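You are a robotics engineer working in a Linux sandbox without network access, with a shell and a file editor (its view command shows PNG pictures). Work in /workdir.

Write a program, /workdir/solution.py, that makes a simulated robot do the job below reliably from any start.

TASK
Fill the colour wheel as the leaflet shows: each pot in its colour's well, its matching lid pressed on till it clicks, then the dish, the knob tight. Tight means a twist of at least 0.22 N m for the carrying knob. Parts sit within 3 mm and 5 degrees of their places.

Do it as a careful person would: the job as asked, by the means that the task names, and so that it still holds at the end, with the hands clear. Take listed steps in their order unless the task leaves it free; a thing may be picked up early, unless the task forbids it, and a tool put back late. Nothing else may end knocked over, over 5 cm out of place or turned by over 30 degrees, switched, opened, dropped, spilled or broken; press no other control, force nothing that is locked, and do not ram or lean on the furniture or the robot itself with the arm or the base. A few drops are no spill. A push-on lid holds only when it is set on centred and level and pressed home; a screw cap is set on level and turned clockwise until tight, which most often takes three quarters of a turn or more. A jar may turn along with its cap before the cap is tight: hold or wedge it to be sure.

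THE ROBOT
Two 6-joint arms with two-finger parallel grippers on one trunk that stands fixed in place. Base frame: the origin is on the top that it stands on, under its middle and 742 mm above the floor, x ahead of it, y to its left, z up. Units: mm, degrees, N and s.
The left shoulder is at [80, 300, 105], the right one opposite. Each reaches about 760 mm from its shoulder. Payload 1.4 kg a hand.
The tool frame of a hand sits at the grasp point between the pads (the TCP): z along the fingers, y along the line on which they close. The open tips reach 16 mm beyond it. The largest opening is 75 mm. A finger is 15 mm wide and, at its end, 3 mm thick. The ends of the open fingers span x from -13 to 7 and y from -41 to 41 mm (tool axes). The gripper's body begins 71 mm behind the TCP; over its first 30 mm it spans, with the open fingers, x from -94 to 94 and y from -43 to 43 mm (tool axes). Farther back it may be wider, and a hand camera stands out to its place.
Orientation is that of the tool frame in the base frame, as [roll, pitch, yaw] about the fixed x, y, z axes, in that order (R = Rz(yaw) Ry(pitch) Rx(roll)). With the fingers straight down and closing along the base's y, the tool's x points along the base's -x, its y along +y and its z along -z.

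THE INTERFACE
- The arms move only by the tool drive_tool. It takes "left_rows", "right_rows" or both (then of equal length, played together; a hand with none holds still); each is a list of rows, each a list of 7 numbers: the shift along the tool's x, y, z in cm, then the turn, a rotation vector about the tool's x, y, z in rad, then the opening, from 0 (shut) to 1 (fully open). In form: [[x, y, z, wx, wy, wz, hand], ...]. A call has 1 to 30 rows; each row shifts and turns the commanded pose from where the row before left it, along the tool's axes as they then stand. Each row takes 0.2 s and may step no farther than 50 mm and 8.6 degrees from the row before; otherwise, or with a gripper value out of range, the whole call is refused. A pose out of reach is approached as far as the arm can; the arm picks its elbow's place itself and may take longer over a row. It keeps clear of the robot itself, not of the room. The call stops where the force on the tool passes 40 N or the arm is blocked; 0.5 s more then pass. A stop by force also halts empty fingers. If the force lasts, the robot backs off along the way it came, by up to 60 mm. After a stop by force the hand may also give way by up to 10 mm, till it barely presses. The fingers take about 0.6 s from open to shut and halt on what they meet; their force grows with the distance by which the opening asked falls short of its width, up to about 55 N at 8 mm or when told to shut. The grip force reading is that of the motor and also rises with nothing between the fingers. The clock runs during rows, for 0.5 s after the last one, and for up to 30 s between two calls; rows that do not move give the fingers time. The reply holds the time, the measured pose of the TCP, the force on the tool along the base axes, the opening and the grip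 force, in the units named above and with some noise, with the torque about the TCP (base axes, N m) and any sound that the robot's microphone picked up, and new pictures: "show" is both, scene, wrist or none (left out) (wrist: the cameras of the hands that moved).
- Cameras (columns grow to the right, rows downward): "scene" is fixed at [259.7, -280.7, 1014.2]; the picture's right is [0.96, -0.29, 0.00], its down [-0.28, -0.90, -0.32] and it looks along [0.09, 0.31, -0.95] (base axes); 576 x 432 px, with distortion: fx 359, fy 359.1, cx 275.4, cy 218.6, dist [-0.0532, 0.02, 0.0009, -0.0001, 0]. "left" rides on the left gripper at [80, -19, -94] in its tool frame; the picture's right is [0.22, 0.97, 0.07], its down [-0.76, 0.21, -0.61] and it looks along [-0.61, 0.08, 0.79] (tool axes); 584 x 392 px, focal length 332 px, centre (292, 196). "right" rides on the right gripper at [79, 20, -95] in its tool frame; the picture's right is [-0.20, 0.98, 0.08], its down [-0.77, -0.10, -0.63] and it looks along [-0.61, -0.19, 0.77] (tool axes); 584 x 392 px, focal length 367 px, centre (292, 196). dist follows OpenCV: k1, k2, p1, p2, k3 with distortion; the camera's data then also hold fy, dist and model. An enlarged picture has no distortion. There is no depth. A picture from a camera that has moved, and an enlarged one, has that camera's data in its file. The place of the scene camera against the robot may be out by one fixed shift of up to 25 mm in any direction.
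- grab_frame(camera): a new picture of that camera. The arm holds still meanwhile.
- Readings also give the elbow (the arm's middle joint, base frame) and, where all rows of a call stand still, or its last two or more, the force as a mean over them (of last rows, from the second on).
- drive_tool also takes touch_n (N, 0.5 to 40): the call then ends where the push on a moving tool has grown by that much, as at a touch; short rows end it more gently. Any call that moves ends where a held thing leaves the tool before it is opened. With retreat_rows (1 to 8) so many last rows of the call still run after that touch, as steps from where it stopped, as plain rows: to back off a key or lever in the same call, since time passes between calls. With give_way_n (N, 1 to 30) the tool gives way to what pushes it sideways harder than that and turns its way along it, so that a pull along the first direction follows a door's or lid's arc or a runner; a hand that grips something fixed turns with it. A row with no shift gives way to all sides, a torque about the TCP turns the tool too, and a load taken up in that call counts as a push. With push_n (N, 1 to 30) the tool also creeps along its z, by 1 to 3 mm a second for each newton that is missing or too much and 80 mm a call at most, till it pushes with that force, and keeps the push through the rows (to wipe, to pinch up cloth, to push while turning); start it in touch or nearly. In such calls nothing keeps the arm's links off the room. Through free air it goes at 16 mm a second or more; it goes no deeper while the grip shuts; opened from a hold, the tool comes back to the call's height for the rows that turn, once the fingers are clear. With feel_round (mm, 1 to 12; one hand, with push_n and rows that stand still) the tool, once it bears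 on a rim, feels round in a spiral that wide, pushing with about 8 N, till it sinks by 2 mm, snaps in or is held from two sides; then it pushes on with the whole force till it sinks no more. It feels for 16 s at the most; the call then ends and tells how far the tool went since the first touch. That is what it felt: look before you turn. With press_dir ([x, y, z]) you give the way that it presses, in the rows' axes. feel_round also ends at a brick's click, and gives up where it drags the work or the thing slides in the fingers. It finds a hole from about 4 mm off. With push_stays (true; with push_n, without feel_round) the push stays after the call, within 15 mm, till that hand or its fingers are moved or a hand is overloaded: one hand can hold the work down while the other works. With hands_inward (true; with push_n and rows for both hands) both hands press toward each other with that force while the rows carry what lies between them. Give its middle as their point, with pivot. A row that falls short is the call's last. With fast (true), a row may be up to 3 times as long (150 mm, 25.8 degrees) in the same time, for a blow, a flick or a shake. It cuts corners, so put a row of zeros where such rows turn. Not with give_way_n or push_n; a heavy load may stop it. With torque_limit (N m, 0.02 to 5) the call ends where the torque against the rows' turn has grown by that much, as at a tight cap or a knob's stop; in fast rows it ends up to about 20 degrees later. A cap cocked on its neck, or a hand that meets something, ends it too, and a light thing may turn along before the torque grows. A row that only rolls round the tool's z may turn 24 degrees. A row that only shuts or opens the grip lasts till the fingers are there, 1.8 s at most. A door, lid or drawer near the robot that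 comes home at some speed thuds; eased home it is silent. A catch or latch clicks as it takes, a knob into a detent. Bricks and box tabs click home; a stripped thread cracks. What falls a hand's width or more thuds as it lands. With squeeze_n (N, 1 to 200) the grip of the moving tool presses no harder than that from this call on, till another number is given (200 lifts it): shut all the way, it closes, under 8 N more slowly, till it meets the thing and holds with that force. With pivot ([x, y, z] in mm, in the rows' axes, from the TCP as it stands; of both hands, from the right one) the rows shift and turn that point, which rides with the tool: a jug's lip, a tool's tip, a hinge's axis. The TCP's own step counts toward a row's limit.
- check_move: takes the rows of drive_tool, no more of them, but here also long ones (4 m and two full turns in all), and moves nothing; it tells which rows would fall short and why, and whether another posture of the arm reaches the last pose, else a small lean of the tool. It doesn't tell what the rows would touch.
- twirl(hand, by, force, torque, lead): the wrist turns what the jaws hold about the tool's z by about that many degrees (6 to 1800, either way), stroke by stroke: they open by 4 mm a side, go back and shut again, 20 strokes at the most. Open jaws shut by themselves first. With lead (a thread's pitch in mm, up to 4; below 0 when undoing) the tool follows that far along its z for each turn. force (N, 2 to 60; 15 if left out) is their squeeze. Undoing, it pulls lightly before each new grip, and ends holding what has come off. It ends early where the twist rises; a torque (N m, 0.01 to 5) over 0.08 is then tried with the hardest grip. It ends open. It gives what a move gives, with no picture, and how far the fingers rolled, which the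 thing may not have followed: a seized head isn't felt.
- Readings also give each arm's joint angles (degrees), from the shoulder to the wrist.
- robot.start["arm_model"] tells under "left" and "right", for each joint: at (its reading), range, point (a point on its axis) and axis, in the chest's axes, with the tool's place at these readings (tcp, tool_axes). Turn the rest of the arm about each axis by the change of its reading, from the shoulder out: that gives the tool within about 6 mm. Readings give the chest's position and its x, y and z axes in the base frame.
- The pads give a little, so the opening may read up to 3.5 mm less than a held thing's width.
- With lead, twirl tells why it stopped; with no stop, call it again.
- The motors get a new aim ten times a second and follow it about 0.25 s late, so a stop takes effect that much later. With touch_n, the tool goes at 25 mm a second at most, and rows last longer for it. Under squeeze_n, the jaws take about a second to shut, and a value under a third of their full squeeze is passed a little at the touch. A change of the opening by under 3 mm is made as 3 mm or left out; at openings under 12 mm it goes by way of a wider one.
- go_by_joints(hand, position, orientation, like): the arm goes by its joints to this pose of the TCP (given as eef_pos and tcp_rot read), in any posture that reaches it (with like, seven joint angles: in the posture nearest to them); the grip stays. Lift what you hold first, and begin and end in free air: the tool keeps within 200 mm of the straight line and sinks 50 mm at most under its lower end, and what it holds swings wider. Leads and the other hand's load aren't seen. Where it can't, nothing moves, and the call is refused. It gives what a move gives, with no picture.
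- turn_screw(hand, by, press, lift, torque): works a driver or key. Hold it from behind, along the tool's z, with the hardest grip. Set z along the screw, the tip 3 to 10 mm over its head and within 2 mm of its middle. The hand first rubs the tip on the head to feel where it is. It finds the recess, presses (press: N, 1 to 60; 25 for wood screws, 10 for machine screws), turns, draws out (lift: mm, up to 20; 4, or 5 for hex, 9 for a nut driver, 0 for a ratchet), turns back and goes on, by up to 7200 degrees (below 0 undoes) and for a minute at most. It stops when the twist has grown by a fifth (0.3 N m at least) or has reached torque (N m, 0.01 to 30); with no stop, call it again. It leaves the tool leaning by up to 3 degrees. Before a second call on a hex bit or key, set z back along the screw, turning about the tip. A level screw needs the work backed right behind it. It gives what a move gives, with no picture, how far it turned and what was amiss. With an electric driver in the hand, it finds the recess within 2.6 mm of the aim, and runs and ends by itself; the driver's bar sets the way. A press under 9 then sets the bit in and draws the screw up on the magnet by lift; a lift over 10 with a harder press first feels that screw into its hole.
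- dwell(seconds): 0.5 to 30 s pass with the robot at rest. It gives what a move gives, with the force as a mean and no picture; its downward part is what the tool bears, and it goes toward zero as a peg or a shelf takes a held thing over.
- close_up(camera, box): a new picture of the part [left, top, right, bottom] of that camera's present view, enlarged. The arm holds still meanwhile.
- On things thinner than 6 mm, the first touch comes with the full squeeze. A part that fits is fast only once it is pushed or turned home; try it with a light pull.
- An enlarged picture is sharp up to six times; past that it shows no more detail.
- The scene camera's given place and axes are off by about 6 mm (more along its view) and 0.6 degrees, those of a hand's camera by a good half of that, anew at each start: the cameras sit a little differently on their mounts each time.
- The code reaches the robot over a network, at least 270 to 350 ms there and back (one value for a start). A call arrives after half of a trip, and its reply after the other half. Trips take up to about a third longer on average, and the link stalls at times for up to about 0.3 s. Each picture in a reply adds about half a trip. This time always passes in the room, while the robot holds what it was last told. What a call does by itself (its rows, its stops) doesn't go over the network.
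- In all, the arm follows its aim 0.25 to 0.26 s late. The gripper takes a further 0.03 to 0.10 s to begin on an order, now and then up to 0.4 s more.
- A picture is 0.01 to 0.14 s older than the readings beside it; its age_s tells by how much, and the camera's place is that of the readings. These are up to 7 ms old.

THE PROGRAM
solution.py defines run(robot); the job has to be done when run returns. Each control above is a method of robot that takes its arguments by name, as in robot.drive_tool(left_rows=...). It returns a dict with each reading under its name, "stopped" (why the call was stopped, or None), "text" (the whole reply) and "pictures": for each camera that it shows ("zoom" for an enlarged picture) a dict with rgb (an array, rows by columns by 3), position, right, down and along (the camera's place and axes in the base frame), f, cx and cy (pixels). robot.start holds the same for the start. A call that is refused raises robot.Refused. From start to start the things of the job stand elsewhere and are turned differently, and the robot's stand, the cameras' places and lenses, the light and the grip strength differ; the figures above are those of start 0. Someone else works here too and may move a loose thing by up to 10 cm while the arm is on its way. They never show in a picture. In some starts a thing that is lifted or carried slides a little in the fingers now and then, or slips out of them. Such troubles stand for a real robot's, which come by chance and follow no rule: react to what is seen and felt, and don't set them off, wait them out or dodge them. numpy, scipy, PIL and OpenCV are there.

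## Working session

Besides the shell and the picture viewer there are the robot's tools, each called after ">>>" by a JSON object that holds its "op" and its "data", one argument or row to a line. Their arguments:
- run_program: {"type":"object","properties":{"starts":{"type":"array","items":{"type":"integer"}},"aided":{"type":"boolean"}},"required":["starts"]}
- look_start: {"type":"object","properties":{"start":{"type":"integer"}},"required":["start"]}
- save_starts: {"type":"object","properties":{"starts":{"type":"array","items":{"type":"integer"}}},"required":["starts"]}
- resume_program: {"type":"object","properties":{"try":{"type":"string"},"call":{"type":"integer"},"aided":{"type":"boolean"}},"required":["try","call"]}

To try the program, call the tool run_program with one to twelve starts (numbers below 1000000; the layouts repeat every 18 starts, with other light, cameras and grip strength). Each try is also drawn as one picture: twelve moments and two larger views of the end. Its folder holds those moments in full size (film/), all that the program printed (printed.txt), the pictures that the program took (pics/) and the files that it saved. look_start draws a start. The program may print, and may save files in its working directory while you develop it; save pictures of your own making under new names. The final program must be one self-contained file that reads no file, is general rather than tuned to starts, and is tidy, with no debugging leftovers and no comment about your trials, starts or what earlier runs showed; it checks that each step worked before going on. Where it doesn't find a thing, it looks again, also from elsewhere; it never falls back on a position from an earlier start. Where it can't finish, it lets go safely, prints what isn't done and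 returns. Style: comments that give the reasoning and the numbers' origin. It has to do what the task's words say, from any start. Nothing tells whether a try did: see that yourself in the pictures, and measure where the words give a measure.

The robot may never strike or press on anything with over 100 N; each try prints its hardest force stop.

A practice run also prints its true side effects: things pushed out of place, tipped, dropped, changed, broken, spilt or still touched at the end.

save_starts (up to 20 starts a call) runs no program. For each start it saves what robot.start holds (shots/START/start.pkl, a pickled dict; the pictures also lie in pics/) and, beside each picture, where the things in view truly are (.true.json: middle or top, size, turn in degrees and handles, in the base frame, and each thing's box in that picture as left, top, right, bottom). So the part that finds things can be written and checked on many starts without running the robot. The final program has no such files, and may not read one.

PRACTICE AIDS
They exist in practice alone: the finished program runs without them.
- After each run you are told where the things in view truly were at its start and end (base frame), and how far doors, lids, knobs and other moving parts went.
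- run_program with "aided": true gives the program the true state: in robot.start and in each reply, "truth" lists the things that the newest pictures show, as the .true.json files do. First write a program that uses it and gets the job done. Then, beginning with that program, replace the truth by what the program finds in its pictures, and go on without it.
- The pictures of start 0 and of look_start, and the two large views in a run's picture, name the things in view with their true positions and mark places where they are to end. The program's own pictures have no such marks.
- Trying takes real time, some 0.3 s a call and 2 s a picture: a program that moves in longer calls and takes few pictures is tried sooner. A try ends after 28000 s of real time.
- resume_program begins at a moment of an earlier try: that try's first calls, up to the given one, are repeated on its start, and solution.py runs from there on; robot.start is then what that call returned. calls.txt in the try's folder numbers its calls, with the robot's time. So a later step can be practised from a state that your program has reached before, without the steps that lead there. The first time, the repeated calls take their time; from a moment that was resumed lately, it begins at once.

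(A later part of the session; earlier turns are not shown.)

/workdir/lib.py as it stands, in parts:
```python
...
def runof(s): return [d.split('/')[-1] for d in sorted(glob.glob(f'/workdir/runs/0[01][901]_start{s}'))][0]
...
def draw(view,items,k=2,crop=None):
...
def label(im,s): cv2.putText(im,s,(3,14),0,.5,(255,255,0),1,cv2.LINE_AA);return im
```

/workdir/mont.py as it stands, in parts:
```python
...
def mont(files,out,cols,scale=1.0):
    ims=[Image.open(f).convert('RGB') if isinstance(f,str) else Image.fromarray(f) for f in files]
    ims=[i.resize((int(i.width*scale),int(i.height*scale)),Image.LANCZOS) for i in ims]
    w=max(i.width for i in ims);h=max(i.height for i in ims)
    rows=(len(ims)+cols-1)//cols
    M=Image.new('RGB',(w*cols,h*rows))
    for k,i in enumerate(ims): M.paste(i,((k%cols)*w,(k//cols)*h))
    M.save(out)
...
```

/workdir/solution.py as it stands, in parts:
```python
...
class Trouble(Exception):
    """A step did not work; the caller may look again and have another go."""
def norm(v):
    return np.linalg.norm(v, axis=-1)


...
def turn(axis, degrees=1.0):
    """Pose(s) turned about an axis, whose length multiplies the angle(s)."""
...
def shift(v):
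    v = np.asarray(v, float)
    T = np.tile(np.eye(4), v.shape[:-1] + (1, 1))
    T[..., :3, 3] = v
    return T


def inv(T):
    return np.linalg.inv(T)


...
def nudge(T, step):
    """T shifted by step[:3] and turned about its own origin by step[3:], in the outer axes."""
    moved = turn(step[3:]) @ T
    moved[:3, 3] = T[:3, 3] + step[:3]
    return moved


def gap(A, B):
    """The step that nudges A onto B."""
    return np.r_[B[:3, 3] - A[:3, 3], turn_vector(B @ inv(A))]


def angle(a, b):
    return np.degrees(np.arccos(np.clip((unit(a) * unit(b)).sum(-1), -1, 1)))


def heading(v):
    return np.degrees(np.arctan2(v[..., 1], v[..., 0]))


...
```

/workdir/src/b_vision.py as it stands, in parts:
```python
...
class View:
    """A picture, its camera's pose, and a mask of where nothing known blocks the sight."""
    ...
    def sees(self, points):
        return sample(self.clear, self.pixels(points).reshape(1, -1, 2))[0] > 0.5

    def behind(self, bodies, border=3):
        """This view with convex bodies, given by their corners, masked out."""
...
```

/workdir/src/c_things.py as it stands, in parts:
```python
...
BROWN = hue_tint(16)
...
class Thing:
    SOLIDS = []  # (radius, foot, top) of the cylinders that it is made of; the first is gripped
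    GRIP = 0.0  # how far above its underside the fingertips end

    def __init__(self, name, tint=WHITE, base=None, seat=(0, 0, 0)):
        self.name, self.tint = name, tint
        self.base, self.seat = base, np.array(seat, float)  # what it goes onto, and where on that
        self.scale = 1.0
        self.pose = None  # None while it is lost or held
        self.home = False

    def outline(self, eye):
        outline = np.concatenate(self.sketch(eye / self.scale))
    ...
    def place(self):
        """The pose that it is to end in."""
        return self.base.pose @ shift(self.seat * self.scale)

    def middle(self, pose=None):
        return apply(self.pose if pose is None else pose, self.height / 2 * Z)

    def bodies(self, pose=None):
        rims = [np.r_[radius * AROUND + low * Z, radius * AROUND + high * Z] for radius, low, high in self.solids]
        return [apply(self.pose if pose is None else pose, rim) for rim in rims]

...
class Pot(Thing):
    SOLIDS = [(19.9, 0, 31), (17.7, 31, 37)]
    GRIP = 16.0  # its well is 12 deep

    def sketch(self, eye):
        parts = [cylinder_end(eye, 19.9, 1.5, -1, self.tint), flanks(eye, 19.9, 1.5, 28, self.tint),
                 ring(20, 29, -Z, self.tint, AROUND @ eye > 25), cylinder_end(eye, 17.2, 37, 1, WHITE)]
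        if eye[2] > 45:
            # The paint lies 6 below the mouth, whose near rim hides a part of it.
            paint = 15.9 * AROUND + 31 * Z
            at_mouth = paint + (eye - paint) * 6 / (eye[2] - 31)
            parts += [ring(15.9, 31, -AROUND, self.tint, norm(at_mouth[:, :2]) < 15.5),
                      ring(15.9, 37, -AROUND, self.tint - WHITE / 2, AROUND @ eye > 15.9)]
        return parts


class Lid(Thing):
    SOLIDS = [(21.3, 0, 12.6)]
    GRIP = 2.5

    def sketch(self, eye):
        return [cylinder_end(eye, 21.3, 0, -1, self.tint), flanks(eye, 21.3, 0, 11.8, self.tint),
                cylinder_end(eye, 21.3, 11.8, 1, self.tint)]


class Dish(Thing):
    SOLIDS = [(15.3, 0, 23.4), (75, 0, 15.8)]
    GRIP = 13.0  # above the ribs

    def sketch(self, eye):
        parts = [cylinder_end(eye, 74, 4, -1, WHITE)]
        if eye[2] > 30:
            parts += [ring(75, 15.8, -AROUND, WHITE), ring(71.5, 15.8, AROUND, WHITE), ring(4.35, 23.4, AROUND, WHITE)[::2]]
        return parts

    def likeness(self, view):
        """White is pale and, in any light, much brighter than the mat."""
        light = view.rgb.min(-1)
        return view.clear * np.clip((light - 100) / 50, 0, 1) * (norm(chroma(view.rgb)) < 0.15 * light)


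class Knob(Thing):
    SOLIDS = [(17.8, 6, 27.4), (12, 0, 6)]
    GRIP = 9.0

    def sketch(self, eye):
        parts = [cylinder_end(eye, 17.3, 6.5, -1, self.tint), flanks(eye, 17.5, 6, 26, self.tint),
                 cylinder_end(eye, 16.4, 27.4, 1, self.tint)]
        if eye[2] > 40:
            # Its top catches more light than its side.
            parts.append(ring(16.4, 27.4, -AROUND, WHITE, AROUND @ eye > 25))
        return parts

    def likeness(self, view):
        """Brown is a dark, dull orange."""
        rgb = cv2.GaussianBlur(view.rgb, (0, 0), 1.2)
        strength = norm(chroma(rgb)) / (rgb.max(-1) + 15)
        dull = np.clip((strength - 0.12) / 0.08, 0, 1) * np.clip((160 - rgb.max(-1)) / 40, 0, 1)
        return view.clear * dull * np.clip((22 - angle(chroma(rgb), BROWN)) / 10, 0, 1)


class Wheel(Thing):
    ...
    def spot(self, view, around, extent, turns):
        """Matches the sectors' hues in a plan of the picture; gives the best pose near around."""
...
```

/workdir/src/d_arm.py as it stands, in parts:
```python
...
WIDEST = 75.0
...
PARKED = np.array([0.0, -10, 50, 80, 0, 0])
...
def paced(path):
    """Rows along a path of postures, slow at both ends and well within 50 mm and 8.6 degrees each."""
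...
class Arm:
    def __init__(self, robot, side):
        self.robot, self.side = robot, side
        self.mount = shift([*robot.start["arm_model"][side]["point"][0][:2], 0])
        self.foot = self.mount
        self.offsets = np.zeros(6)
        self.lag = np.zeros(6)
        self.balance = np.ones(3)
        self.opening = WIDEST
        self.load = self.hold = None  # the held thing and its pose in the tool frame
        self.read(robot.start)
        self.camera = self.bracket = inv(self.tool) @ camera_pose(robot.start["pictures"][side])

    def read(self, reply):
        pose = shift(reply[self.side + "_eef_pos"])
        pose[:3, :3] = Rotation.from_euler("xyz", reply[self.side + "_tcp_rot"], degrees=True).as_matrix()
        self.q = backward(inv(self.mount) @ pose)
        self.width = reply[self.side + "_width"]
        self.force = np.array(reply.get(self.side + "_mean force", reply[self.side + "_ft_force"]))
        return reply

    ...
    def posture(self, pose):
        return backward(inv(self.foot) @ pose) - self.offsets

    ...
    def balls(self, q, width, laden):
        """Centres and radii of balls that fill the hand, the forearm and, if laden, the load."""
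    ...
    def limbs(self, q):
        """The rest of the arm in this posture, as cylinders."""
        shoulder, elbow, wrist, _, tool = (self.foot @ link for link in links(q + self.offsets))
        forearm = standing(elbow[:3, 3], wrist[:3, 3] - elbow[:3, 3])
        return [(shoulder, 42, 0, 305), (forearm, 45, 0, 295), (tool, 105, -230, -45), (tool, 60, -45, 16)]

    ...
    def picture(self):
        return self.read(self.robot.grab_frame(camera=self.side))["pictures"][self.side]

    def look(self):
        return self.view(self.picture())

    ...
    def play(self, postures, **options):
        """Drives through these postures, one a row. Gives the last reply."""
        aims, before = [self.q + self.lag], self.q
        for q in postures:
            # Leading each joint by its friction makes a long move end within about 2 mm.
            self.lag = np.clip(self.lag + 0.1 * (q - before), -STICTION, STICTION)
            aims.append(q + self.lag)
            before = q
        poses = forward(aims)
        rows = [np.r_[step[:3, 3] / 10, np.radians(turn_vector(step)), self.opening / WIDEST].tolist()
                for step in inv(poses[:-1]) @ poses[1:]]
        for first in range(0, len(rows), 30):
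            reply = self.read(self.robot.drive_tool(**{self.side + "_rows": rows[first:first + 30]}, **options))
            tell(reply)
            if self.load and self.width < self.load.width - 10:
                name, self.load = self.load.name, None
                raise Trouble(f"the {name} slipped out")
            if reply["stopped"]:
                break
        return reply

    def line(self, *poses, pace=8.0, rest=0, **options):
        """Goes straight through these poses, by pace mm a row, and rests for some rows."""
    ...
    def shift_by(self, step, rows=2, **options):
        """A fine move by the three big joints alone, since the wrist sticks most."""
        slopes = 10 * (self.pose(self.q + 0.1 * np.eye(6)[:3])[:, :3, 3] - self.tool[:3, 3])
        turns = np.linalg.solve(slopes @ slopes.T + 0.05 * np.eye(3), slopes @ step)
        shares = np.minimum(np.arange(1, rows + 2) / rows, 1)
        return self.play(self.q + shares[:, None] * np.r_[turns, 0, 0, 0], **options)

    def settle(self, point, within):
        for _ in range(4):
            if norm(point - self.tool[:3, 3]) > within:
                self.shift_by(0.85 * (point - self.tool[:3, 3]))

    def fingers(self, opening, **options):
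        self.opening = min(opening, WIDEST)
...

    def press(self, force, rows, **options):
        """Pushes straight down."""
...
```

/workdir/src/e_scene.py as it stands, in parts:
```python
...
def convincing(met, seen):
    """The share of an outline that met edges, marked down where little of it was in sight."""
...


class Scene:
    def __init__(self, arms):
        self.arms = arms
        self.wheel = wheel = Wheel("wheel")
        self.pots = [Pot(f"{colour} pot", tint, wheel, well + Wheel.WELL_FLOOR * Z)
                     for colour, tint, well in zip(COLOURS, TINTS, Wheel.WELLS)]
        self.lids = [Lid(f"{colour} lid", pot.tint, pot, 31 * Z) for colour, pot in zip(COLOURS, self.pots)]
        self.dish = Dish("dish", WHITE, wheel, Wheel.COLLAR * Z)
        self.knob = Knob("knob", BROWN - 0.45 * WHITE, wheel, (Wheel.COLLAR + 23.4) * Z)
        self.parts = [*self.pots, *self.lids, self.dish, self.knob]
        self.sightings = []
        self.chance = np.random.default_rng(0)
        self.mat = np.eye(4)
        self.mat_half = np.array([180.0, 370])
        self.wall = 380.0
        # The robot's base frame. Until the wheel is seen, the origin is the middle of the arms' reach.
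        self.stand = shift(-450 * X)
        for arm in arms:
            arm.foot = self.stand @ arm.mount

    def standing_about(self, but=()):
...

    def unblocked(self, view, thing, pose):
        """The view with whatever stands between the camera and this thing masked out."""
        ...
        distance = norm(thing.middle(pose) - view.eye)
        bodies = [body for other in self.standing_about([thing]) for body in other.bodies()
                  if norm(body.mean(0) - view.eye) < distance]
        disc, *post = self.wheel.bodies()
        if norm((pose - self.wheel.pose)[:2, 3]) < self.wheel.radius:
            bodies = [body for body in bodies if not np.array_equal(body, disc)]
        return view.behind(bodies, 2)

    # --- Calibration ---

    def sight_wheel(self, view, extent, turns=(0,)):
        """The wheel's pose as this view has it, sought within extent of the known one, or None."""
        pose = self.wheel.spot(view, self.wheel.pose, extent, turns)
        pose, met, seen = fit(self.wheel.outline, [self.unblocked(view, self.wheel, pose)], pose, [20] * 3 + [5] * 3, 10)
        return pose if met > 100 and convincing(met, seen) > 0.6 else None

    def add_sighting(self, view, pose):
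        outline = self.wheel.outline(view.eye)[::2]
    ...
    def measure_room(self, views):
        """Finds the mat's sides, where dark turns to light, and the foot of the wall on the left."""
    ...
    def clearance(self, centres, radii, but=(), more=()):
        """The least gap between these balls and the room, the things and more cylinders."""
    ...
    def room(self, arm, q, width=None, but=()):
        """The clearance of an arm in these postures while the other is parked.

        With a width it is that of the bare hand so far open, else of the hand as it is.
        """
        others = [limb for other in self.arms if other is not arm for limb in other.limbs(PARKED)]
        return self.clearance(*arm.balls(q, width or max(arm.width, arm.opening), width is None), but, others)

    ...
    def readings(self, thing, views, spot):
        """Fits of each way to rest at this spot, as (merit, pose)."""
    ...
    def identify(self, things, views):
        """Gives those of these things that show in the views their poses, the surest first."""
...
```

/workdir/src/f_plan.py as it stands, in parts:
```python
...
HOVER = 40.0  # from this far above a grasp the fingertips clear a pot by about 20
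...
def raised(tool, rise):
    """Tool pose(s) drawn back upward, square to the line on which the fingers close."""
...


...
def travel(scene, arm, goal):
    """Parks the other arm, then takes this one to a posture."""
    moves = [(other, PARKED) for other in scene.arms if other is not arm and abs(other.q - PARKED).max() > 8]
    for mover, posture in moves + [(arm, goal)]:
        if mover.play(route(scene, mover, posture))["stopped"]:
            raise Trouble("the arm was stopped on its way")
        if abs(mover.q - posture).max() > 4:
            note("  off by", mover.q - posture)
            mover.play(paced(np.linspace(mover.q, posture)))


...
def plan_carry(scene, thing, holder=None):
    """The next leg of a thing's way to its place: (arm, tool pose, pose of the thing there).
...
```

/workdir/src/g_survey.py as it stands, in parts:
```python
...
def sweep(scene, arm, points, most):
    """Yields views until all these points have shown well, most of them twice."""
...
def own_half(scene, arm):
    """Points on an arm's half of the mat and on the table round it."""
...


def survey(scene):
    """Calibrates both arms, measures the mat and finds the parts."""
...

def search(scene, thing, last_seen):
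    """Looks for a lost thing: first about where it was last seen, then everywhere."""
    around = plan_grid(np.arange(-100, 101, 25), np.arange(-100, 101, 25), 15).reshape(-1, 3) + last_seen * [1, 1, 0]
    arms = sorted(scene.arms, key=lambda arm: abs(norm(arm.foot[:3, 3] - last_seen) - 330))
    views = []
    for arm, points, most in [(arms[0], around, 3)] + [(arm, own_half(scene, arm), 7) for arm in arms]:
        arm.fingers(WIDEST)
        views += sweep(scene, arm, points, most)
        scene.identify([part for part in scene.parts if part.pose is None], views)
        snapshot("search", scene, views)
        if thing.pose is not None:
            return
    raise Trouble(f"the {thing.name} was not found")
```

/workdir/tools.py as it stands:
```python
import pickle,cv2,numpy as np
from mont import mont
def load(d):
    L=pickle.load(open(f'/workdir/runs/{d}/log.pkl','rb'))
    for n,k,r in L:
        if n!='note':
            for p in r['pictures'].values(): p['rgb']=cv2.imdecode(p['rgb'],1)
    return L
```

```bash
cd /workdir && python3 - <<'E'
p='src/c_things.py';s=open(p).read()
s=s.replace('''    GRIP = 0.0  # how far above its underside the fingertips end
''','''    GRIP = 0.0  # how far above its underside the fingertips end
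    ENTRY = 0.0  # how far above its place it first meets what it goes onto
''')
s=s.replace("    GRIP = 16.0  # its well is 12 deep\n","    GRIP, ENTRY = 16.0, 12.0\n")
s=s.replace("    GRIP = 2.5\n","    GRIP, ENTRY = 2.5, 8.0\n")
s=s.replace("    GRIP = 13.0  # above the ribs\n","    GRIP, ENTRY = 13.0, 32.6  # it is held by its hub, above the ribs\n")
s=s.replace("    GRIP = 9.0\n","    GRIP, ENTRY = 9.0, 9.2\n")
s=s.replace("        self.home = False\n","        self.last_seen = np.zeros(3)\n        self.home = False\n")
s=s.replace('''    def middle(self''','''    def lose(self):
        if self.pose is not None:
            self.last_seen = self.pose[:3, 3]
        self.pose, self.home = None, False

    def middle(self''')
open(p,'w').write(s)
p='src/d_arm.py';s=open(p).read()
s=s.replace('''                name, self.load = self.load.name, None
                raise Trouble(f"the {name} slipped out")''','''                lost, self.load = self.load, None
                lost.last_seen = self.tool[:3, 3]
                raise Trouble(f"the {lost.name} slipped out")''')
s=s.replace('''        self.opening = WIDEST
        self.load''','''        self.opening = WIDEST
        self.station = PARKED  # where it stays while the other arm moves
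        self.load''')
open(p,'w').write(s)
p='src/e_scene.py';s=open(p).read()
s=s.replace("other.limbs(PARKED)","other.limbs(other.station)").replace("while the other is parked","while the other is at its station")
s=s.replace('''Knob("knob", BROWN - 0.45 * WHITE, wheel, (Wheel.COLLAR + 23.4) * Z)''','''Knob("knob", BROWN - 0.45 * WHITE, self.dish, 23.4 * Z)''').replace("pot, 31 * Z)","pot, 29 * Z)")
s=s.replace('''    # --- Calibration ---
''','''    def other(self, arm):
        return self.arms[arm is self.arms[0]]

    def measure(self, thing, view, pose, spread, reach):
        """A thing's pose as this view has it, fitted from a guess, and how convincing it is."""
        pose, met, seen = fit(thing.outline, [self.unblocked(view, thing, pose)], pose, spread, reach)
        return pose, convincing(met, seen)

    def move_wheel(self, pose):
        """What is on the wheel goes with it."""
        change = pose @ inv(self.wheel.pose)
        for thing in [self.wheel] + [part for part in self.parts if part.home]:
            thing.pose = change @ thing.pose

    # --- Calibration ---
''')
s=s.replace('''        others = [limb for other in self.arms if other is not arm for limb in other.limbs(other.station)]
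        return self.clearance(*arm.balls(q, width or max(arm.width, arm.opening), width is None), but, others)''','''        other = self.other(arm)
        return self.clearance(*arm.balls(q, width or max(arm.width, arm.opening), width is None), but, other.limbs(other.station))''')
s=s.rstrip()+'''

    def refresh(self, view):
        """Measures the loose things close to the camera anew; those that have gone are lost."""
        for thing in self.standing_about([self.wheel]):
            if thing.home or norm(thing.middle() - view.eye) > 250:
                continue
            if self.unblocked(view, thing, thing.pose).sees(thing.bodies()[0]).mean() > 0.75:
                pose, merit = self.measure(thing, view, thing.pose, [10, 10, 2, 3, 3, 10], 10)
                merit, pose = max((merit, pose), *self.readings(thing, [view], thing.middle()), key=lambda reading: reading[0])
                note("   see", thing.name, merit, gap(thing.pose, pose)[:3], "at", pose[:3, 3], "tilt", angle(pose[:3, 2], Z))
                if merit > 0.45:
                    thing.pose = pose
                else:
                    thing.lose()
        self.identify([thing for thing in self.parts if thing.pose is None], [view])


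'''
s=s.replace("max((merit, pose), *self.readings(thing, [view], thing.middle()), key","max([(merit, pose), *self.readings(thing, [view], thing.middle())], key")
open(p,'w').write(s)
p='src/f_plan.py';s=open(p).read()
s=s.replace('''    """Parks the other arm, then takes this one to a posture."""
    moves = [(other, PARKED) for other in scene.arms if other is not arm and abs(other.q - PARKED).max() > 8]
''','''    """Takes the other arm to its station, then this one to a posture."""
    other = scene.other(arm)
    moves = [(other, other.station)] if abs(other.q - other.station).max() > 8 else []
''')
open(p,'w').write(s)
p='src/g_survey.py';s=open(p).read()
s=s.replace("def search(scene, thing, last_seen):","def search(scene, thing):").replace("+ last_seen","+ thing.last_seen").replace("- last_seen","- thing.last_seen")
open(p,'w').write(s)
E
cat > src/h_skills.py <<'E'
# ---------------------------------------------------------------------------
# Taking and putting. Each approach is corrected from a close look, so that only the
# last centimetres rest on the arm's readings.
# ---------------------------------------------------------------------------

TOUCH = 6.0  # N; the least push that stands out from the joints' friction
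SQUEEZE = 30.0  # N


def level(pose):
    """The same place and heading, flat on the mat."""
    return shift(pose[:3, 3] * [1, 1, 0]) @ turn(Z, heading(pose[:3, 0]))


def measure_hold(arm, picture):
    """Finds how the load sits in the hand. Between the pads it can slide and pitch, but little else."""
    view = arm.view(picture, past_fingers=False)
    view.pose = arm.camera
    guess = shift(-arm.hold[1, 3] * Y) @ arm.hold
    fits = [fit(arm.load.outline, [view], guess, [4, 0.7, 4, 2, 8, 2], reach) for reach in (3, 10)]
    hold, met, seen = max(fits, key=lambda result: convincing(*result[1:]))
    note("   hold", gap(arm.hold, hold), met, seen)
    if convincing(met, seen) > 0.35:
        arm.hold = hold
    shot("hold", view, [(arm.load, hold)])


def take(scene, thing):
    """Picks a thing up, and gives the arm that holds it."""
    poised = None
    for _ in range(7):
        if thing.pose is None:
            search(scene, thing)
        arm, tool, _ = plan_carry(scene, thing)
        away = gap(arm.tool, raised(tool, HOVER))
        if arm is poised and norm(away[:3]) < 20 and norm(away[3:]) < 12:
            break
        arm.opening = WIDEST
        travel(scene, arm, arm.posture(raised(tool, HOVER)))
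        view = arm.look()
        scene.refresh(view)
        shot("hover", view, [(t, t.pose) for t in scene.standing_about()])
        poised = arm if thing.pose is not None else None
    else:
        raise Trouble(f"the {thing.name} could not be made out")
    note(" take", thing.name, arm.side, arm.posture(tool).round(), "pitch", angle(tool[:3, 0], thing.pose[:3, 2]) - 90, "lean", angle(tool[:3, 1], thing.pose[:3, 2]) - 90)
    arm.opening = thing.width + 16 + abs(angle(tool[:3, 1], thing.pose[:3, 2]) - 90) / 4
    arm.line(raised(tool, 28), rest=1)
    if arm.line(raised(tool, 24), raised(tool, 1), pace=5, touch_n=TOUCH + 2)["stopped"] and arm.tool[2, 3] > tool[2, 3] + 4:
        raise Trouble(f"the fingers met something on the way down to the {thing.name}")
    note("   down", gap(tool, arm.tool))
    arm.settle(tool[:3, 3], 1.2)
    arm.fingers(0, squeeze_n=SQUEEZE)
    note("   shut", arm.width, thing.width, gap(tool, arm.tool))
    if not -5 < arm.width - thing.width < 4:
        raise Trouble(f"the fingers missed the {thing.name}")
    arm.load, arm.hold = thing, inv(arm.tool) @ thing.pose
    thing.lose()
    arm.line(raised(arm.tool, HOVER))
    measure_hold(arm, arm.picture())
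    return arm


def find_wheel(scene, view):
    """Brings the wheel's pose up to date from a close view."""
    pose, merit = scene.measure(scene.wheel, view, level(scene.wheel.pose), [15, 15, 4, 0.6, 0.6, 4], 8)
    note("   wheel", gap(scene.wheel.pose, pose), merit)
    shot("wheel", scene.unblocked(view, scene.wheel, pose), [(scene.wheel, pose)])
    if merit < 0.5:
        raise Trouble("the wheel is not where it was")
    scene.move_wheel(pose)


def sight_load(scene, arm):
    """Measures the load and what it goes onto in one picture. Gives the load's pose."""
    thing, picture = arm.load, arm.picture()
    measure_hold(arm, picture)
    view = arm.view(picture).behind(thing.bodies(arm.held))
    if thing is not scene.knob:
        find_wheel(scene, view)
    base = thing.base
    if base is scene.dish or (base is not scene.wheel and (arm.held - thing.place)[2, 3] > 25):
        pose, merit = scene.measure(base, view, base.pose, [4, 4, 1, 0.6, 0.6, 1], 5)
        note("   base", gap(base.place, pose), merit)
        shot("base", scene.unblocked(view, base, pose), [(base, pose)])
        if merit > 0.3:
            base.pose = pose
    return arm.held


def line_up(scene, arm, sight, gaps):
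    """Brings the load level and centred over its place, at each (height over the entry, tolerance) in turn."""
    thing = arm.load
    pose = sight(scene, arm)
    for height, within in gaps:
        for _ in range(7):
            goal = thing.place @ shift((thing.ENTRY * thing.scale + height) * Z)
            step, tilt = (goal - pose)[:3, 3], np.degrees(np.cross(pose[:3, 2], goal[:3, 2]))
            note("  miss", height, step, tilt)
            if norm(step[:2]) < within and abs(step[2]) < 3 * within and norm(tilt) < 2:
                break
            if norm(tilt) > 1.2 or norm(step) > 6:
                arm.line(nudge(arm.held, np.r_[step, tilt]) @ inv(arm.hold), rest=1)
            else:
                arm.shift_by(0.85 * step)
            pose = sight(scene, arm)
            within *= 1.15


def let_go(arm, pose=None):
    """Opens the fingers a little and draws them off."""
    thing, pose = arm.load, arm.held if pose is None else pose
    thing.pose, arm.load = pose, None
    arm.fingers(thing.width + 10)
    top = raised(arm.tool, HOVER)
    arm.line(top)
    if norm(gap(arm.tool, top)[:3]) > 6:
        arm.line(top)
    arm.fingers(WIDEST)


def set_down(arm, pose):
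    """Lowers the load till it meets the mat."""
    arm.line(shift((pose - arm.held)[:3, 3] + 8 * Z) @ arm.tool)
    arm.line(shift(-20 * Z) @ arm.tool, pace=2, touch_n=TOUCH)
    let_go(arm)


def lower(arm, pose, beyond=2.0):
    """Lowers the load, seen at this pose, into its place. Gives how far short of that it stopped."""
    step = (arm.load.place - pose)[:3, 3]
    end = arm.tool[2, 3] + step[2]
    start = arm.tool
    arm.line(shift((step[2] - beyond) * Z) @ arm.tool, pace=2.5, touch_n=TOUCH)
    note("  lowered", gap(shift(step) @ start, arm.tool), arm.force)
    return arm.tool[2, 3] - end


def check(scene, arm, thing):
    """Looks whether a thing that was let go sits in its place."""
    view = arm.look()
    find_wheel(scene, view)
    pose, merit = scene.measure(thing, view, thing.place, [3, 3, 3, 3, 3, 1], 5)
    note("  check", thing.name, gap(thing.place, pose), merit)
    shot("check", scene.unblocked(view, thing, pose), [(thing, pose)])
    thing.pose, thing.home = thing.place, True


def put_pot(scene, arm):
    pot = arm.load
    line_up(scene, arm, sight_load, [(5, 0.6)])
    if lower(arm, arm.held) > 3:
        arm.press(10, 5, feel_round=4)
    let_go(arm, pot.place)
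    check(scene, arm, pot)


def put_lid(scene, arm):
    lid = arm.load
    line_up(scene, arm, sight_load, [(28, 4), (4, 0.6)])
    lower(arm, arm.held)
    arm.press(28, 15)
    note("  pressed", gap(lid.place, arm.held)[:3], arm.force)
    let_go(arm, lid.place)
    check(scene, arm, lid)


def carry(scene, arm):
    """Takes the load to its place or, if this grasp won't do for that, to a free spot."""
    thing = arm.load
    _, tool, pose = plan_carry(scene, thing, arm)
    final = np.allclose(pose, thing.place)
    note(" put", thing.name, "final" if final else pose[:3, 3], arm.posture(tool).round())
    travel(scene, arm, arm.posture(shift((max(HOVER, thing.ENTRY + 28) if final else HOVER) * Z) @ tool))
    if final:
        {Pot: put_pot, Lid: put_lid}[type(thing)](scene, arm)
    else:
        set_down(arm, pose)


E
cat > src/i_job.py <<'E'
# ---------------------------------------------------------------------------
# The job.
# ---------------------------------------------------------------------------


def run(robot):
    scene = Scene([Arm(robot, side) for side in ("left", "right")])
    scene.wheel.pose = np.eye(4)
    survey(scene)
    for thing in scene.pots[:3] + scene.lids[:3]:
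        while not thing.home:
            carry(scene, take(scene, thing))
E
cat > src/dev.py <<'E'

import pickle, traceback, builtins, time, re, os
class Log:
    def __init__(s,robot): s.r=robot;s.start=robot.start;s.Refused=robot.Refused;s.log=[];s.n=0;s.t=0;s.add('start',{},robot.start)
    def add(s,n,k,r):
        r=dict(r);r['pictures']={c:{**p,'rgb':cv2.imencode('.png',p['rgb'])[1]} for c,p in r.get('pictures',{}).items()};r['call']=s.n
        s.t=r.get('time_s',s.t)
        s.log.append((n,k,r))
    def __getattr__(s,n):
        if n.startswith('__'): raise AttributeError(n)
        def f(**k):
            s.n+=1;r=getattr(s.r,n)(**k);s.add(n,k,r);return r
        return f
    def note(s,k,v): s.log.append(('note',k,v))
    def save(s): pickle.dump(s.log,open('log.pkl','wb'))
np.set_printoptions(precision=1,suppress=True,linewidth=200)
_job=run
def note(*a):
    with open('notes.txt','a') as f: print(f'[{LOG.n} {LOG.t:.0f}s]',*[round(float(x),2) if isinstance(x,(float,np.floating)) else re.sub(r'\s+',' ',str(x)) if isinstance(x,np.ndarray) else x for x in a],file=f)
def keep(k,v): LOG.note(k,v)
def tell(r):
    extra=[l for l in r['text'].split('\n') if l.strip() and not re.match(r'(time_s|left_|right_|chest|truth)',l)]
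    if extra: note('    >',' | '.join(extra)[:330])
_S=[]
_init=Scene.__init__
def _i(s,arms): _init(s,arms);_S.append(s)
Scene.__init__=_i
def state(S):
    return dict(scene={k:v for k,v in S.__dict__.items() if k in('mat','mat_half','wall','stand')},
      arms=[{**{k:v for k,v in a.__dict__.items() if k not in('robot','load')},'load':a.load.name if a.load else None} for a in S.arms],
      things=[{k:v for k,v in t.__dict__.items() if k!='base'} for t in [S.wheel]+S.parts])
def snapshot(name,S,views): keep('state',(name,LOG.n,copy.deepcopy(state(S))))
def shot(name,view,items):
    keep('shot',(name,LOG.n,view.pose,np.packbits(view.clear>.5),[(t.name,T) for t,T in items],copy.deepcopy(state(_S[-1]))))
def run(robot):
    global LOG
    LOG=Log(robot)
    try: _job(LOG)
    except Exception: note(traceback.format_exc());print('CRASH',traceback.format_exc()[-300:])
    finally: note('cpu',time.process_time());snapshot('end',_S[-1],0);LOG.save()
E
cat > build.sh <<'E'
#!/bin/bash
cd /workdir; cat src/[a-z]_*.py src/dev.py > solution.py; python3 -m py_compile solution.py
E
chmod +x build.sh; ./build.sh; cat >> lib.py <<'E'
def tell(r): pass
def shot(*a): pass
def snapshot(*a): pass
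class _R: pass
def restore(L,st):
    rb=_R();rb.start=L[0][2];S=Scene([Arm(rb,h) for h in('left','right')]);S.__dict__.update(st['scene']);S.by={t.name:t for t in [S.wheel]+S.parts}
    for t,d in zip([S.wheel]+S.parts,st['things']): t.__dict__.update({k:v for k,v in copy.deepcopy(d).items() if k!='seat'})
    for a,d in zip(S.arms,st['arms']): a.__dict__.update(d);a.load=S.by.get(d['load'])
    return S
def shots(run,names=None,calls=None):
    """yields (name,call,scene,view,items,picture) of logged shot()s"""
    L=load(run);pics={r['call']:list(r['pictures'].items())[0] for n,k,r in L[1:] if n!='note' and r['pictures']}
    for n,k,r in L:
        if n=='note' and k=='shot':
            name,call,pose,clear,items,st=r
            if (names and name not in names) or (calls and call not in calls): continue
            S=restore(L,st);side,p=pics[max(c for c in pics if c<=call)];a=S.arms[side=='right'];v=View(p,pose,a.balance);v.arm=a;v.clear=np.unpackbits(clear)[:v.clear.size].reshape(v.clear.shape).astype('f4')
            yield name,call,S,v,[(S.by[t],T) for t,T in items],p
E
cat > show.py <<'E'
# ./py show.py run names(comma|all) calls(a-b,c|all) [zoom crop cols]
from lib import *
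run,names,calls=sys.argv[1:4];k,crop,cols=[float(x) for x in sys.argv[4:7]] or (1,0,3)
calls=None if calls=='all' else [c for r in calls.split(',') for c in range(int(r.split('-')[0]),int(r.split('-')[-1])+1)]
o=[label(draw(v,it,k,(it[-1][0].middle(it[-1][1]),int(crop)) if crop else None),f'{c} {n}') for n,c,S,v,it,p in shots(run,None if names=='all' else names.split(','),calls)]
mont(o[:30],'tmp/a.png',int(cols))
E
cat > tmp/s14.py <<'E'
from lib import *
for s in map(int,sys.argv[1:]):
    S,V,F=pickle.load(open(f'tmp/c{s}.pkl','rb'));t0=time.time();print(s);S.measure_room(V);print(time.time()-t0)
E
./py tmp/s14.py 0 2 16 4 7
```

```text
0
room -0.5 [189.  390.  199.5 204. ] [ 9.5 11.5  5.   1.1]
wall 333.0 [194.25 297.  ]
1.850691795349121
2
room 0.5 [175.5 388.5 192.  324. ] [10.8  7.8  6.7  3.8]
wall 378.75 [183.75 356.25]
1.6318364143371582
16
room -4.0 [255.  423.  175.5 397.5] [ 6.5 11.8  3.1  8.1]
wall 432.75 [215.25 410.25]
1.347902536392212
4
room 0.0 [184.5 378.  189.  373.5] [12.5 11.   8.3 12.4]
wall 413.25 [186.75 375.75]
1.5360345840454102
7
room 0.0 [189.  379.5 192.  376.5] [7.4 9.  4.3 7.5]
wall 417.0 [190.5 378. ]
1.778244972229004
```

>>> {"op": "run_program", "data": {
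  "starts": [0,16]
}}

```text
start 0: the program ran to its end; ended at 12 s after 4 calls; force stops 0; side effects: none; picture: runs/014_start0/film.png
truly, at the start (base frame, mm): red paint pot middle [316.0, 421.0, 28.0], turned 111.0 degrees; orange paint pot middle [560.0, -34.0, 28.0], turned 131.0 degrees; yellow paint pot middle [565.0, 414.0, 28.0], turned -124.0 degrees; green paint pot middle [234.0, 264.0, 23.0], turned -141.0 degrees; teal paint pot middle [381.0, 430.0, 28.0], turned 18.0 degrees; blue paint pot middle [400.0, 296.0, 28.0], turned 40.0 degrees; purple paint pot middle [206.0, 370.0, 22.0], turned -53.0 degrees; pink paint pot middle [285.0, 99.0, 28.0], turned -50.0 degrees; mixing dish middle [593.0, -210.0, 21.0], turned 144.0 degrees; red pot lid middle [414.0, -213.0, 16.0], turned 38.0 degrees; orange pot lid middle [444.0, -40.0, 16.0], turned 129.0 degrees; yellow pot lid middle [329.0, -128.0, 16.0], turned 14.0 degrees; green pot lid middle [364.0, -244.0, 16.0], turned 16.0 degrees; teal pot lid middle [507.0, -45.0, 16.0], turned -4.0 degrees; blue pot lid middle [617.0, -39.0, 16.0], turned 156.0 degrees; purple pot lid middle [413.0, -116.0, 16.0], turned 138.0 degrees
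truly, at the end (base frame, mm): orange paint pot middle [560.0, -34.0, 28.0], turned 131.0 degrees; yellow paint pot middle [565.0, 414.0, 28.0], turned -124.0 degrees; green paint pot middle [234.0, 264.0, 23.0], turned -141.0 degrees; blue paint pot middle [400.0, 296.0, 28.0], turned 40.0 degrees; purple paint pot middle [206.0, 370.0, 22.0], turned -53.0 degrees; pink paint pot middle [285.0, 99.0, 28.0], turned -50.0 degrees; mixing dish middle [593.0, -210.0, 21.0], turned 144.0 degrees; red pot lid middle [414.0, -213.0, 16.0], turned 38.0 degrees; orange pot lid middle [444.0, -40.0, 16.0], turned 129.0 degrees; yellow pot lid middle [329.0, -128.0, 16.0], turned 14.0 degrees; green pot lid middle [364.0, -244.0, 16.0], turned 16.0 degrees; teal pot lid middle [507.0, -45.0, 16.0], turned -4.0 degrees; blue pot lid middle [617.0, -39.0, 16.0], turned 156.0 degrees; purple pot lid middle [413.0, -116.0, 16.0], turned 138.0 degrees; pink pot lid middle [288.0, 7.0, 13.0], turned 178.0 degrees; carrying knob middle [399.0, 349.0, 23.0], turned 146.0 degrees
CRASH urn self.read(self.robot.grab_frame(camera=self.side))["pictures"][self.side]
           ~~~~~~~~~^^^^^^^^^^^^^^^^^^^^^^^^^^^^^^^^^^^^^^^^^
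  File "solution.py", line 547, in read
    pose = shift(reply[self.side + "_eef_pos"])
                 ~~~~~^^^^^^^^^^^^^^^^^^^^^^^^
KeyError: 'left_eef_pos'

start 16: the program ran to its end; ended at 11 s after 4 calls; force stops 0; side effects: none; picture: runs/014_start16/film.png
truly, at the start (base frame, mm): red paint pot middle [247.0, 283.0, 14.0], turned -59.0 degrees; orange paint pot middle [635.0, -17.0, 25.0], turned 42.0 degrees; yellow paint pot middle [603.0, 271.0, 25.0], turned -173.0 degrees; green paint pot middle [240.0, 355.0, 19.0], turned 97.0 degrees; teal paint pot middle [365.0, 291.0, 25.0], turned 61.0 degrees; blue paint pot middle [347.0, 370.0, 25.0], turned 163.0 degrees; purple paint pot middle [303.0, 152.0, 25.0], turned 57.0 degrees; pink paint pot middle [437.0, 399.0, 25.0], turned 62.0 degrees; mixing dish middle [568.0, -267.0, 19.0], turned 18.0 degrees; red pot lid middle [346.0, -261.0, 13.0], turned 171.0 degrees; orange pot lid middle [407.0, -338.0, 13.0], turned 16.0 degrees; yellow pot lid middle [299.0, 14.0, 13.0], turned -110.0 degrees; green pot lid middle [311.0, 58.0, 13.0], turned -36.0 degrees; teal pot lid middle [464.0, -220.0, 13.0], turned -103.0 degrees; blue pot lid middle [477.0, -319.0, 13.0], turned -171.0 degrees; pink pot lid middle [399.0, -117.0, 13.0], turned 129.0 degrees
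truly, at the end (base frame, mm): red paint pot middle [247.0, 283.0, 14.0], turned -59.0 degrees; orange paint pot middle [635.0, -17.0, 25.0], turned 42.0 degrees; yellow paint pot middle [603.0, 271.0, 25.0], turned -173.0 degrees; green paint pot middle [240.0, 355.0, 19.0], turned 97.0 degrees; teal paint pot middle [365.0, 291.0, 25.0], turned 61.0 degrees; blue paint pot middle [347.0, 370.0, 25.0], turned 163.0 degrees; purple paint pot middle [303.0, 152.0, 25.0], turned 57.0 degrees; mixing dish middle [568.0, -267.0, 19.0], turned 18.0 degrees; red pot lid middle [346.0, -261.0, 13.0], turned 171.0 degrees; orange pot lid middle [407.0, -338.0, 13.0], turned 16.0 degrees; yellow pot lid middle [299.0, 14.0, 13.0], turned -110.0 degrees; green pot lid middle [311.0, 58.0, 13.0], turned -36.0 degrees; teal pot lid middle [464.0, -220.0, 13.0], turned -103.0 degrees; blue pot lid middle [477.0, -319.0, 13.0], turned -171.0 degrees; purple pot lid middle [343.0, -100.0, 13.0], turned 5.0 degrees; pink pot lid middle [399.0, -117.0, 13.0], turned 129.0 degrees
CRASH urn self.read(self.robot.grab_frame(camera=self.side))["pictures"][self.side]
           ~~~~~~~~~^^^^^^^^^^^^^^^^^^^^^^^^^^^^^^^^^^^^^^^^^
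  File "solution.py", line 547, in read
    pose = shift(reply[self.side + "_eef_pos"])
                 ~~~~~^^^^^^^^^^^^^^^^^^^^^^^^
KeyError: 'left_eef_pos'
```

```bash
cd /workdir && sed -i 's|return self.read(self.robot.grab_frame(camera=self.side))\["pictures"\]\[self.side\]|return self.play([self.q], show="wrist")["pictures"][self.side]|' src/d_arm.py && ./build.sh && cat > tmp/fake.py <<'E'
from lib import *
class Fake:
    def __init__(s,start):
        s.start=start;s.T={};s.w={'left':75,'right':75};s.rows=0
        for h in s.w: s.T[h]=shift(start[h+'_eef_pos']);s.T[h][:3,:3]=Rotation.from_euler('xyz',start[h+'_tcp_rot'],degrees=True).as_matrix()
    def drive_tool(s,**k):
        r=dict(stopped=None,text='',pictures=s.start['pictures'])
        for h in s.w:
            for row in k.get(h+'_rows',[]):
                row=np.array(row);assert norm(row[:3])<5 and norm(row[3:6])<.15,row;s.T[h]=s.T[h]@shift(row[:3]*10)@turn(np.degrees(row[3:6]));s.w[h]=max(39,row[6]*75);s.rows+=1
            r.update({h+'_eef_pos':s.T[h][:3,3],h+'_tcp_rot':Rotation.from_matrix(s.T[h][:3,:3]).as_euler('xyz',degrees=True),h+'_width':s.w[h],h+'_ft_force':[0,0,0]})
        return r
if __name__=='__main__':
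    s=4;O,V,F=pickle.load(open(f'tmp/c{s}.pkl','rb'));rb=Fake(load(runof(s))[0][2]);S=Scene([Arm(rb,h) for h in('left','right')]);S.wheel.pose=np.eye(4)
    for a,b in zip(S.arms,O.arms): a.foot,a.offsets,a.camera=b.foot,b.offsets,b.camera;a.play(paced(np.linspace(a.q,PARKED)))
    S.stand=a.foot@inv(a.mount)
    for t,u in zip(S.parts,O.parts): t.tint,t.scale=u.tint,u.scale
    S.measure_room(V);t0=time.time()
    for a in S.arms:
        for v in sweep(S,a,own_half(S,a),7): print(v.q.round(),a.tool[:3,3].round(),rb.rows,time.time()-t0)
    S.identify(S.parts,V);print([(t.name,round(t.merit,2)) if t.pose is not None else (t.name,None) for t in S.parts],time.time()-t0)
    for t in S.parts:
        if t.pose is not None:
          for _ in range(3):
            a,tool,stop=plan_carry(S,t);travel(S,a,a.posture(raised(tool,HOVER)));a.load=t;a.hold=inv(tool)@t.pose;t.lose();_,tl,stop=plan_carry(S,t,a);travel(S,a,a.posture(raised(tl,HOVER+20)));a.load=None;t.pose=stop
            print(a.side,a.posture(tool).round(),a.posture(tl).round(),round(angle(tl[:3,0],stop[:3,2])-90),stop[:3,3].round(),rb.rows,round(time.time()-t0))
            if np.allclose(stop,t.place): break
        t.pose=t.place;t.home=True
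E
./py tmp/fake.py 2>&1 | cut -c1-600 | grep -v held
```

```text
room 0.0 [184.5 378.  189.  373.5] [12.5 11.   8.3 12.4]
wall 413.25 [186.75 375.75]
[ 26. -16. 111.  76. -18.  90.] [-48. 211. 183.] 61 0.16406941413879395
[  1.  -2. 101.  81. -22.  87.] [-51.  95. 175.] 70 0.21761178970336914
[ 18. -21. 108.  74.  19.  73.] [-70. 283. 183.] 83 0.27438831329345703
[ -17.  -15.  112.   63.   25. -101.] [  3. 209. 192.] 131 0.33696484565734863
[ 10.   3.  86.  81.   1. 102.] [ 30. 200. 194.] 184 0.3999972343444824
[-17. -16.  97.  80. -13.  93.] [-99.  48. 236.] 196 0.45213985443115234
[ 19. -11. 107.  62.  14.  98.] [ 10. 289. 165.] 211 0.5078396797180176
[14.  8. 75. 82.  2. 95.] [ -10. -360.  219.] 267 0.8092010021209717
[ 45.  -9.  90.  82. -12.  20.] [-154. -257.  220.] 284 0.8680906295776367
[ -3.  -6. 104.  72.   6.  95.] [ -90. -444.  150.] 301 0.9240908622741699
[ 33.  11.  77.  55.  21. -81.] [-20. -90. 248.] 339 0.9891350269317627
[ 49. -10. 100.  76.  20. -26.] [-245. -156.  195.] 356 1.058894395828247
[  1.  24.  70.  76.  21. -42.] [  20. -320.  172.] 373 1.121964693069458
[ 23.  15.  75.  63.  18. -57.] [   5. -174.  204.] 382 1.175553560256958
[('red pot', np.float64(0.88)), ('orange pot', None), ('yellow pot', np.float64(0.82)), ('green pot', None), ('teal pot', np.float64(0.86)), ('blue pot', np.float64(0.75)), ('purple pot', np.float64(0.55)), ('pink pot', np.float64(0.71)), ('red lid', np.float64(0.79)), ('orange lid', np.float64(0.8)), ('yellow lid', np.float64(0.78)), ('green lid', np.float64(0.79)), ('teal lid', np.float64(0.81)), ('blue lid', np.float64(0.76)), ('purple lid', np.float64(0.71)), ('pink lid', np.float64(0.79)), ('dish', None), ('knob', np.float64(0.7))] 20.32674217224121
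  plan red pot  cost 7.63 direct 7.63 stops 1
left [ 10.  -7. 131.  47.   1.  -3.] [-24.  40.  66.  64.   1.   2.] 10 [80.  0. 14.] 433 21
  plan yellow pot  cost 8.23 direct 8.23 stops 1
left [-31.  47.  59.  49.   9.  17.] [-39.  21.  97.  36.  -1.  -3.] 26 [  0. -80.  14.] 450 22
  plan teal pot  cost 7.63 direct 7.63 stops 1
left [-10.   0. 124.  46.   1.  -3.] [-40.  12. 107.  51.   0.  -3.] 10 [-80.  -0.  14.] 474 23
  plan blue pot  cost 7.72 direct 7.72 stops 1
left [-6. 38. 73. 51.  2.  3.] [-28.   0. 121.  42.  -1.  -4.] 18 [-57.  57.  14.] 504 24
  plan purple pot  cost inf direct inf stops 83
Traceback (most recent call last):
  File "/workdir/tmp/fake.py", line 25, in <module>
    a,tool,stop=plan_carry(S,t);travel(S,a,a.posture(raised(tool,HOVER)));a.load=t;a.hold=inv(tool)@t.pose;t.lose();_,tl,stop=plan_carry(S,t,a);travel(S,a,a.posture(raised(tl,HOVER+20)));a.load=None;t.pose=stop
                ~~~~~~~~~~^^^^^
  File "/workdir/src/f_plan.py", line 144, in plan_carry
    raise Trouble(f"the {thing.name} is out of the hands' reach")
lib.Trouble: the purple pot is out of the hands' reach
```

>>> {"op": "run_program", "data": {
  "starts": [0,16]
}}

```text
start 0: the program ran to its end; ended at 300 s after 84 calls; force stops 0; side effects: cw pot red is still touched; picture: runs/015_start0/film.png
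truly, at the start (base frame, mm): red paint pot middle [316.0, 421.0, 28.0], turned 111.0 degrees; orange paint pot middle [560.0, -34.0, 28.0], turned 131.0 degrees; yellow paint pot middle [565.0, 414.0, 28.0], turned -124.0 degrees; green paint pot middle [234.0, 264.0, 23.0], turned -141.0 degrees; teal paint pot middle [381.0, 430.0, 28.0], turned 18.0 degrees; blue paint pot middle [400.0, 296.0, 28.0], turned 40.0 degrees; purple paint pot middle [206.0, 370.0, 22.0], turned -53.0 degrees; pink paint pot middle [285.0, 99.0, 28.0], turned -50.0 degrees; mixing dish middle [593.0, -210.0, 21.0], turned 144.0 degrees; red pot lid middle [414.0, -213.0, 16.0], turned 38.0 degrees; orange pot lid middle [444.0, -40.0, 16.0], turned 129.0 degrees; yellow pot lid middle [329.0, -128.0, 16.0], turned 14.0 degrees; green pot lid middle [364.0, -244.0, 16.0], turned 16.0 degrees; teal pot lid middle [507.0, -45.0, 16.0], turned -4.0 degrees; blue pot lid middle [617.0, -39.0, 16.0], turned 156.0 degrees; purple pot lid middle [413.0, -116.0, 16.0], turned 138.0 degrees
truly, at the end (base frame, mm): red paint pot middle [545.0, 138.0, 82.0], turned 84.0 degrees; orange paint pot middle [560.0, -34.0, 28.0], turned 131.0 degrees; green paint pot middle [234.0, 264.0, 23.0], turned -141.0 degrees; blue paint pot middle [400.0, 296.0, 28.0], turned 40.0 degrees; pink paint pot middle [285.0, 99.0, 28.0], turned -50.0 degrees; mixing dish middle [593.0, -210.0, 21.0], turned 144.0 degrees; red pot lid middle [414.0, -213.0, 16.0], turned 38.0 degrees; orange pot lid middle [444.0, -40.0, 16.0], turned 129.0 degrees; yellow pot lid middle [329.0, -128.0, 16.0], turned 14.0 degrees; teal pot lid middle [507.0, -45.0, 16.0], turned -4.0 degrees; blue pot lid middle [617.0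, -39.0, 16.0], turned 156.0 degrees; purple pot lid middle [413.0, -116.0, 16.0], turned 138.0 degrees; pink pot lid middle [288.0, 7.0, 13.0], turned 178.0 degrees; carrying knob middle [399.0, 349.0, 23.0], turned 146.0 degrees; wheel base middle [467.0, 112.0, 60.0], turned -79.0 degrees; colour wheel board middle [467.0, 112.0, 4.0], turned -79.0 degrees
CRASH ne 1298, in line_up
    pose = sight(scene, arm)
  File "solution.py", line 1284, in sight_load
    find_wheel(scene, view)
    ~~~~~~~~~~^^^^^^^^^^^^^
  File "solution.py", line 1274, in find_wheel
    raise Trouble("the wheel is not where it was")
<run_path>.Trouble: the wheel is not where it was

start 16: the program ran to its end; ended at 414 s after 119 calls; force stops 0; side effects: none; picture: runs/015_start16/film.png
truly, at the start (base frame, mm): red paint pot middle [247.0, 283.0, 14.0], turned -59.0 degrees; orange paint pot middle [635.0, -17.0, 25.0], turned 42.0 degrees; yellow paint pot middle [603.0, 271.0, 25.0], turned -173.0 degrees; green paint pot middle [240.0, 355.0, 19.0], turned 97.0 degrees; teal paint pot middle [365.0, 291.0, 25.0], turned 61.0 degrees; blue paint pot middle [347.0, 370.0, 25.0], turned 163.0 degrees; purple paint pot middle [303.0, 152.0, 25.0], turned 57.0 degrees; pink paint pot middle [437.0, 399.0, 25.0], turned 62.0 degrees; mixing dish middle [568.0, -267.0, 19.0], turned 18.0 degrees; red pot lid middle [346.0, -261.0, 13.0], turned 171.0 degrees; orange pot lid middle [407.0, -338.0, 13.0], turned 16.0 degrees; yellow pot lid middle [299.0, 14.0, 13.0], turned -110.0 degrees; green pot lid middle [311.0, 58.0, 13.0], turned -36.0 degrees; teal pot lid middle [464.0, -220.0, 13.0], turned -103.0 degrees; blue pot lid middle [477.0, -319.0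, 13.0], turned -171.0 degrees; pink pot lid middle [399.0, -117.0, 13.0], turned 129.0 degrees
truly, at the end (base frame, mm): red paint pot middle [247.0, 283.0, 14.0], turned -59.0 degrees; orange paint pot middle [635.0, -17.0, 25.0], turned 42.0 degrees; yellow paint pot middle [603.0, 271.0, 25.0], turned -173.0 degrees; green paint pot middle [240.0, 355.0, 19.0], turned 97.0 degrees; teal paint pot middle [365.0, 291.0, 25.0], turned 61.0 degrees; blue paint pot middle [347.0, 370.0, 25.0], turned 163.0 degrees; purple paint pot middle [303.0, 152.0, 25.0], turned 57.0 degrees; pink paint pot middle [437.0, 399.0, 25.0], turned 62.0 degrees; mixing dish middle [568.0, -267.0, 19.0], turned 18.0 degrees; red pot lid middle [346.0, -261.0, 13.0], turned 171.0 degrees; orange pot lid middle [407.0, -338.0, 13.0], turned 16.0 degrees; yellow pot lid middle [299.0, 14.0, 13.0], turned -110.0 degrees; green pot lid middle [311.0, 58.0, 13.0], turned -36.0 degrees; teal pot lid middle [464.0, -220.0, 13.0], turned -103.0 degrees; blue pot lid middle [477.0, -319.0, 13.0], turned -171.0 degrees; purple pot lid middle [343.0, -100.0, 13.0], turned 5.0 degrees
CRASH rry(scene, take(scene, thing))
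                 ~~~~^^^^^^^^^^^^^^
  File "solution.py", line 1237, in take
    search(scene, thing)
    ~~~~~~^^^^^^^^^^^^^^
  File "solution.py", line 1202, in search
    raise Trouble(f"the {thing.name} was not found")
<run_path>.Trouble: the red pot was not found
```

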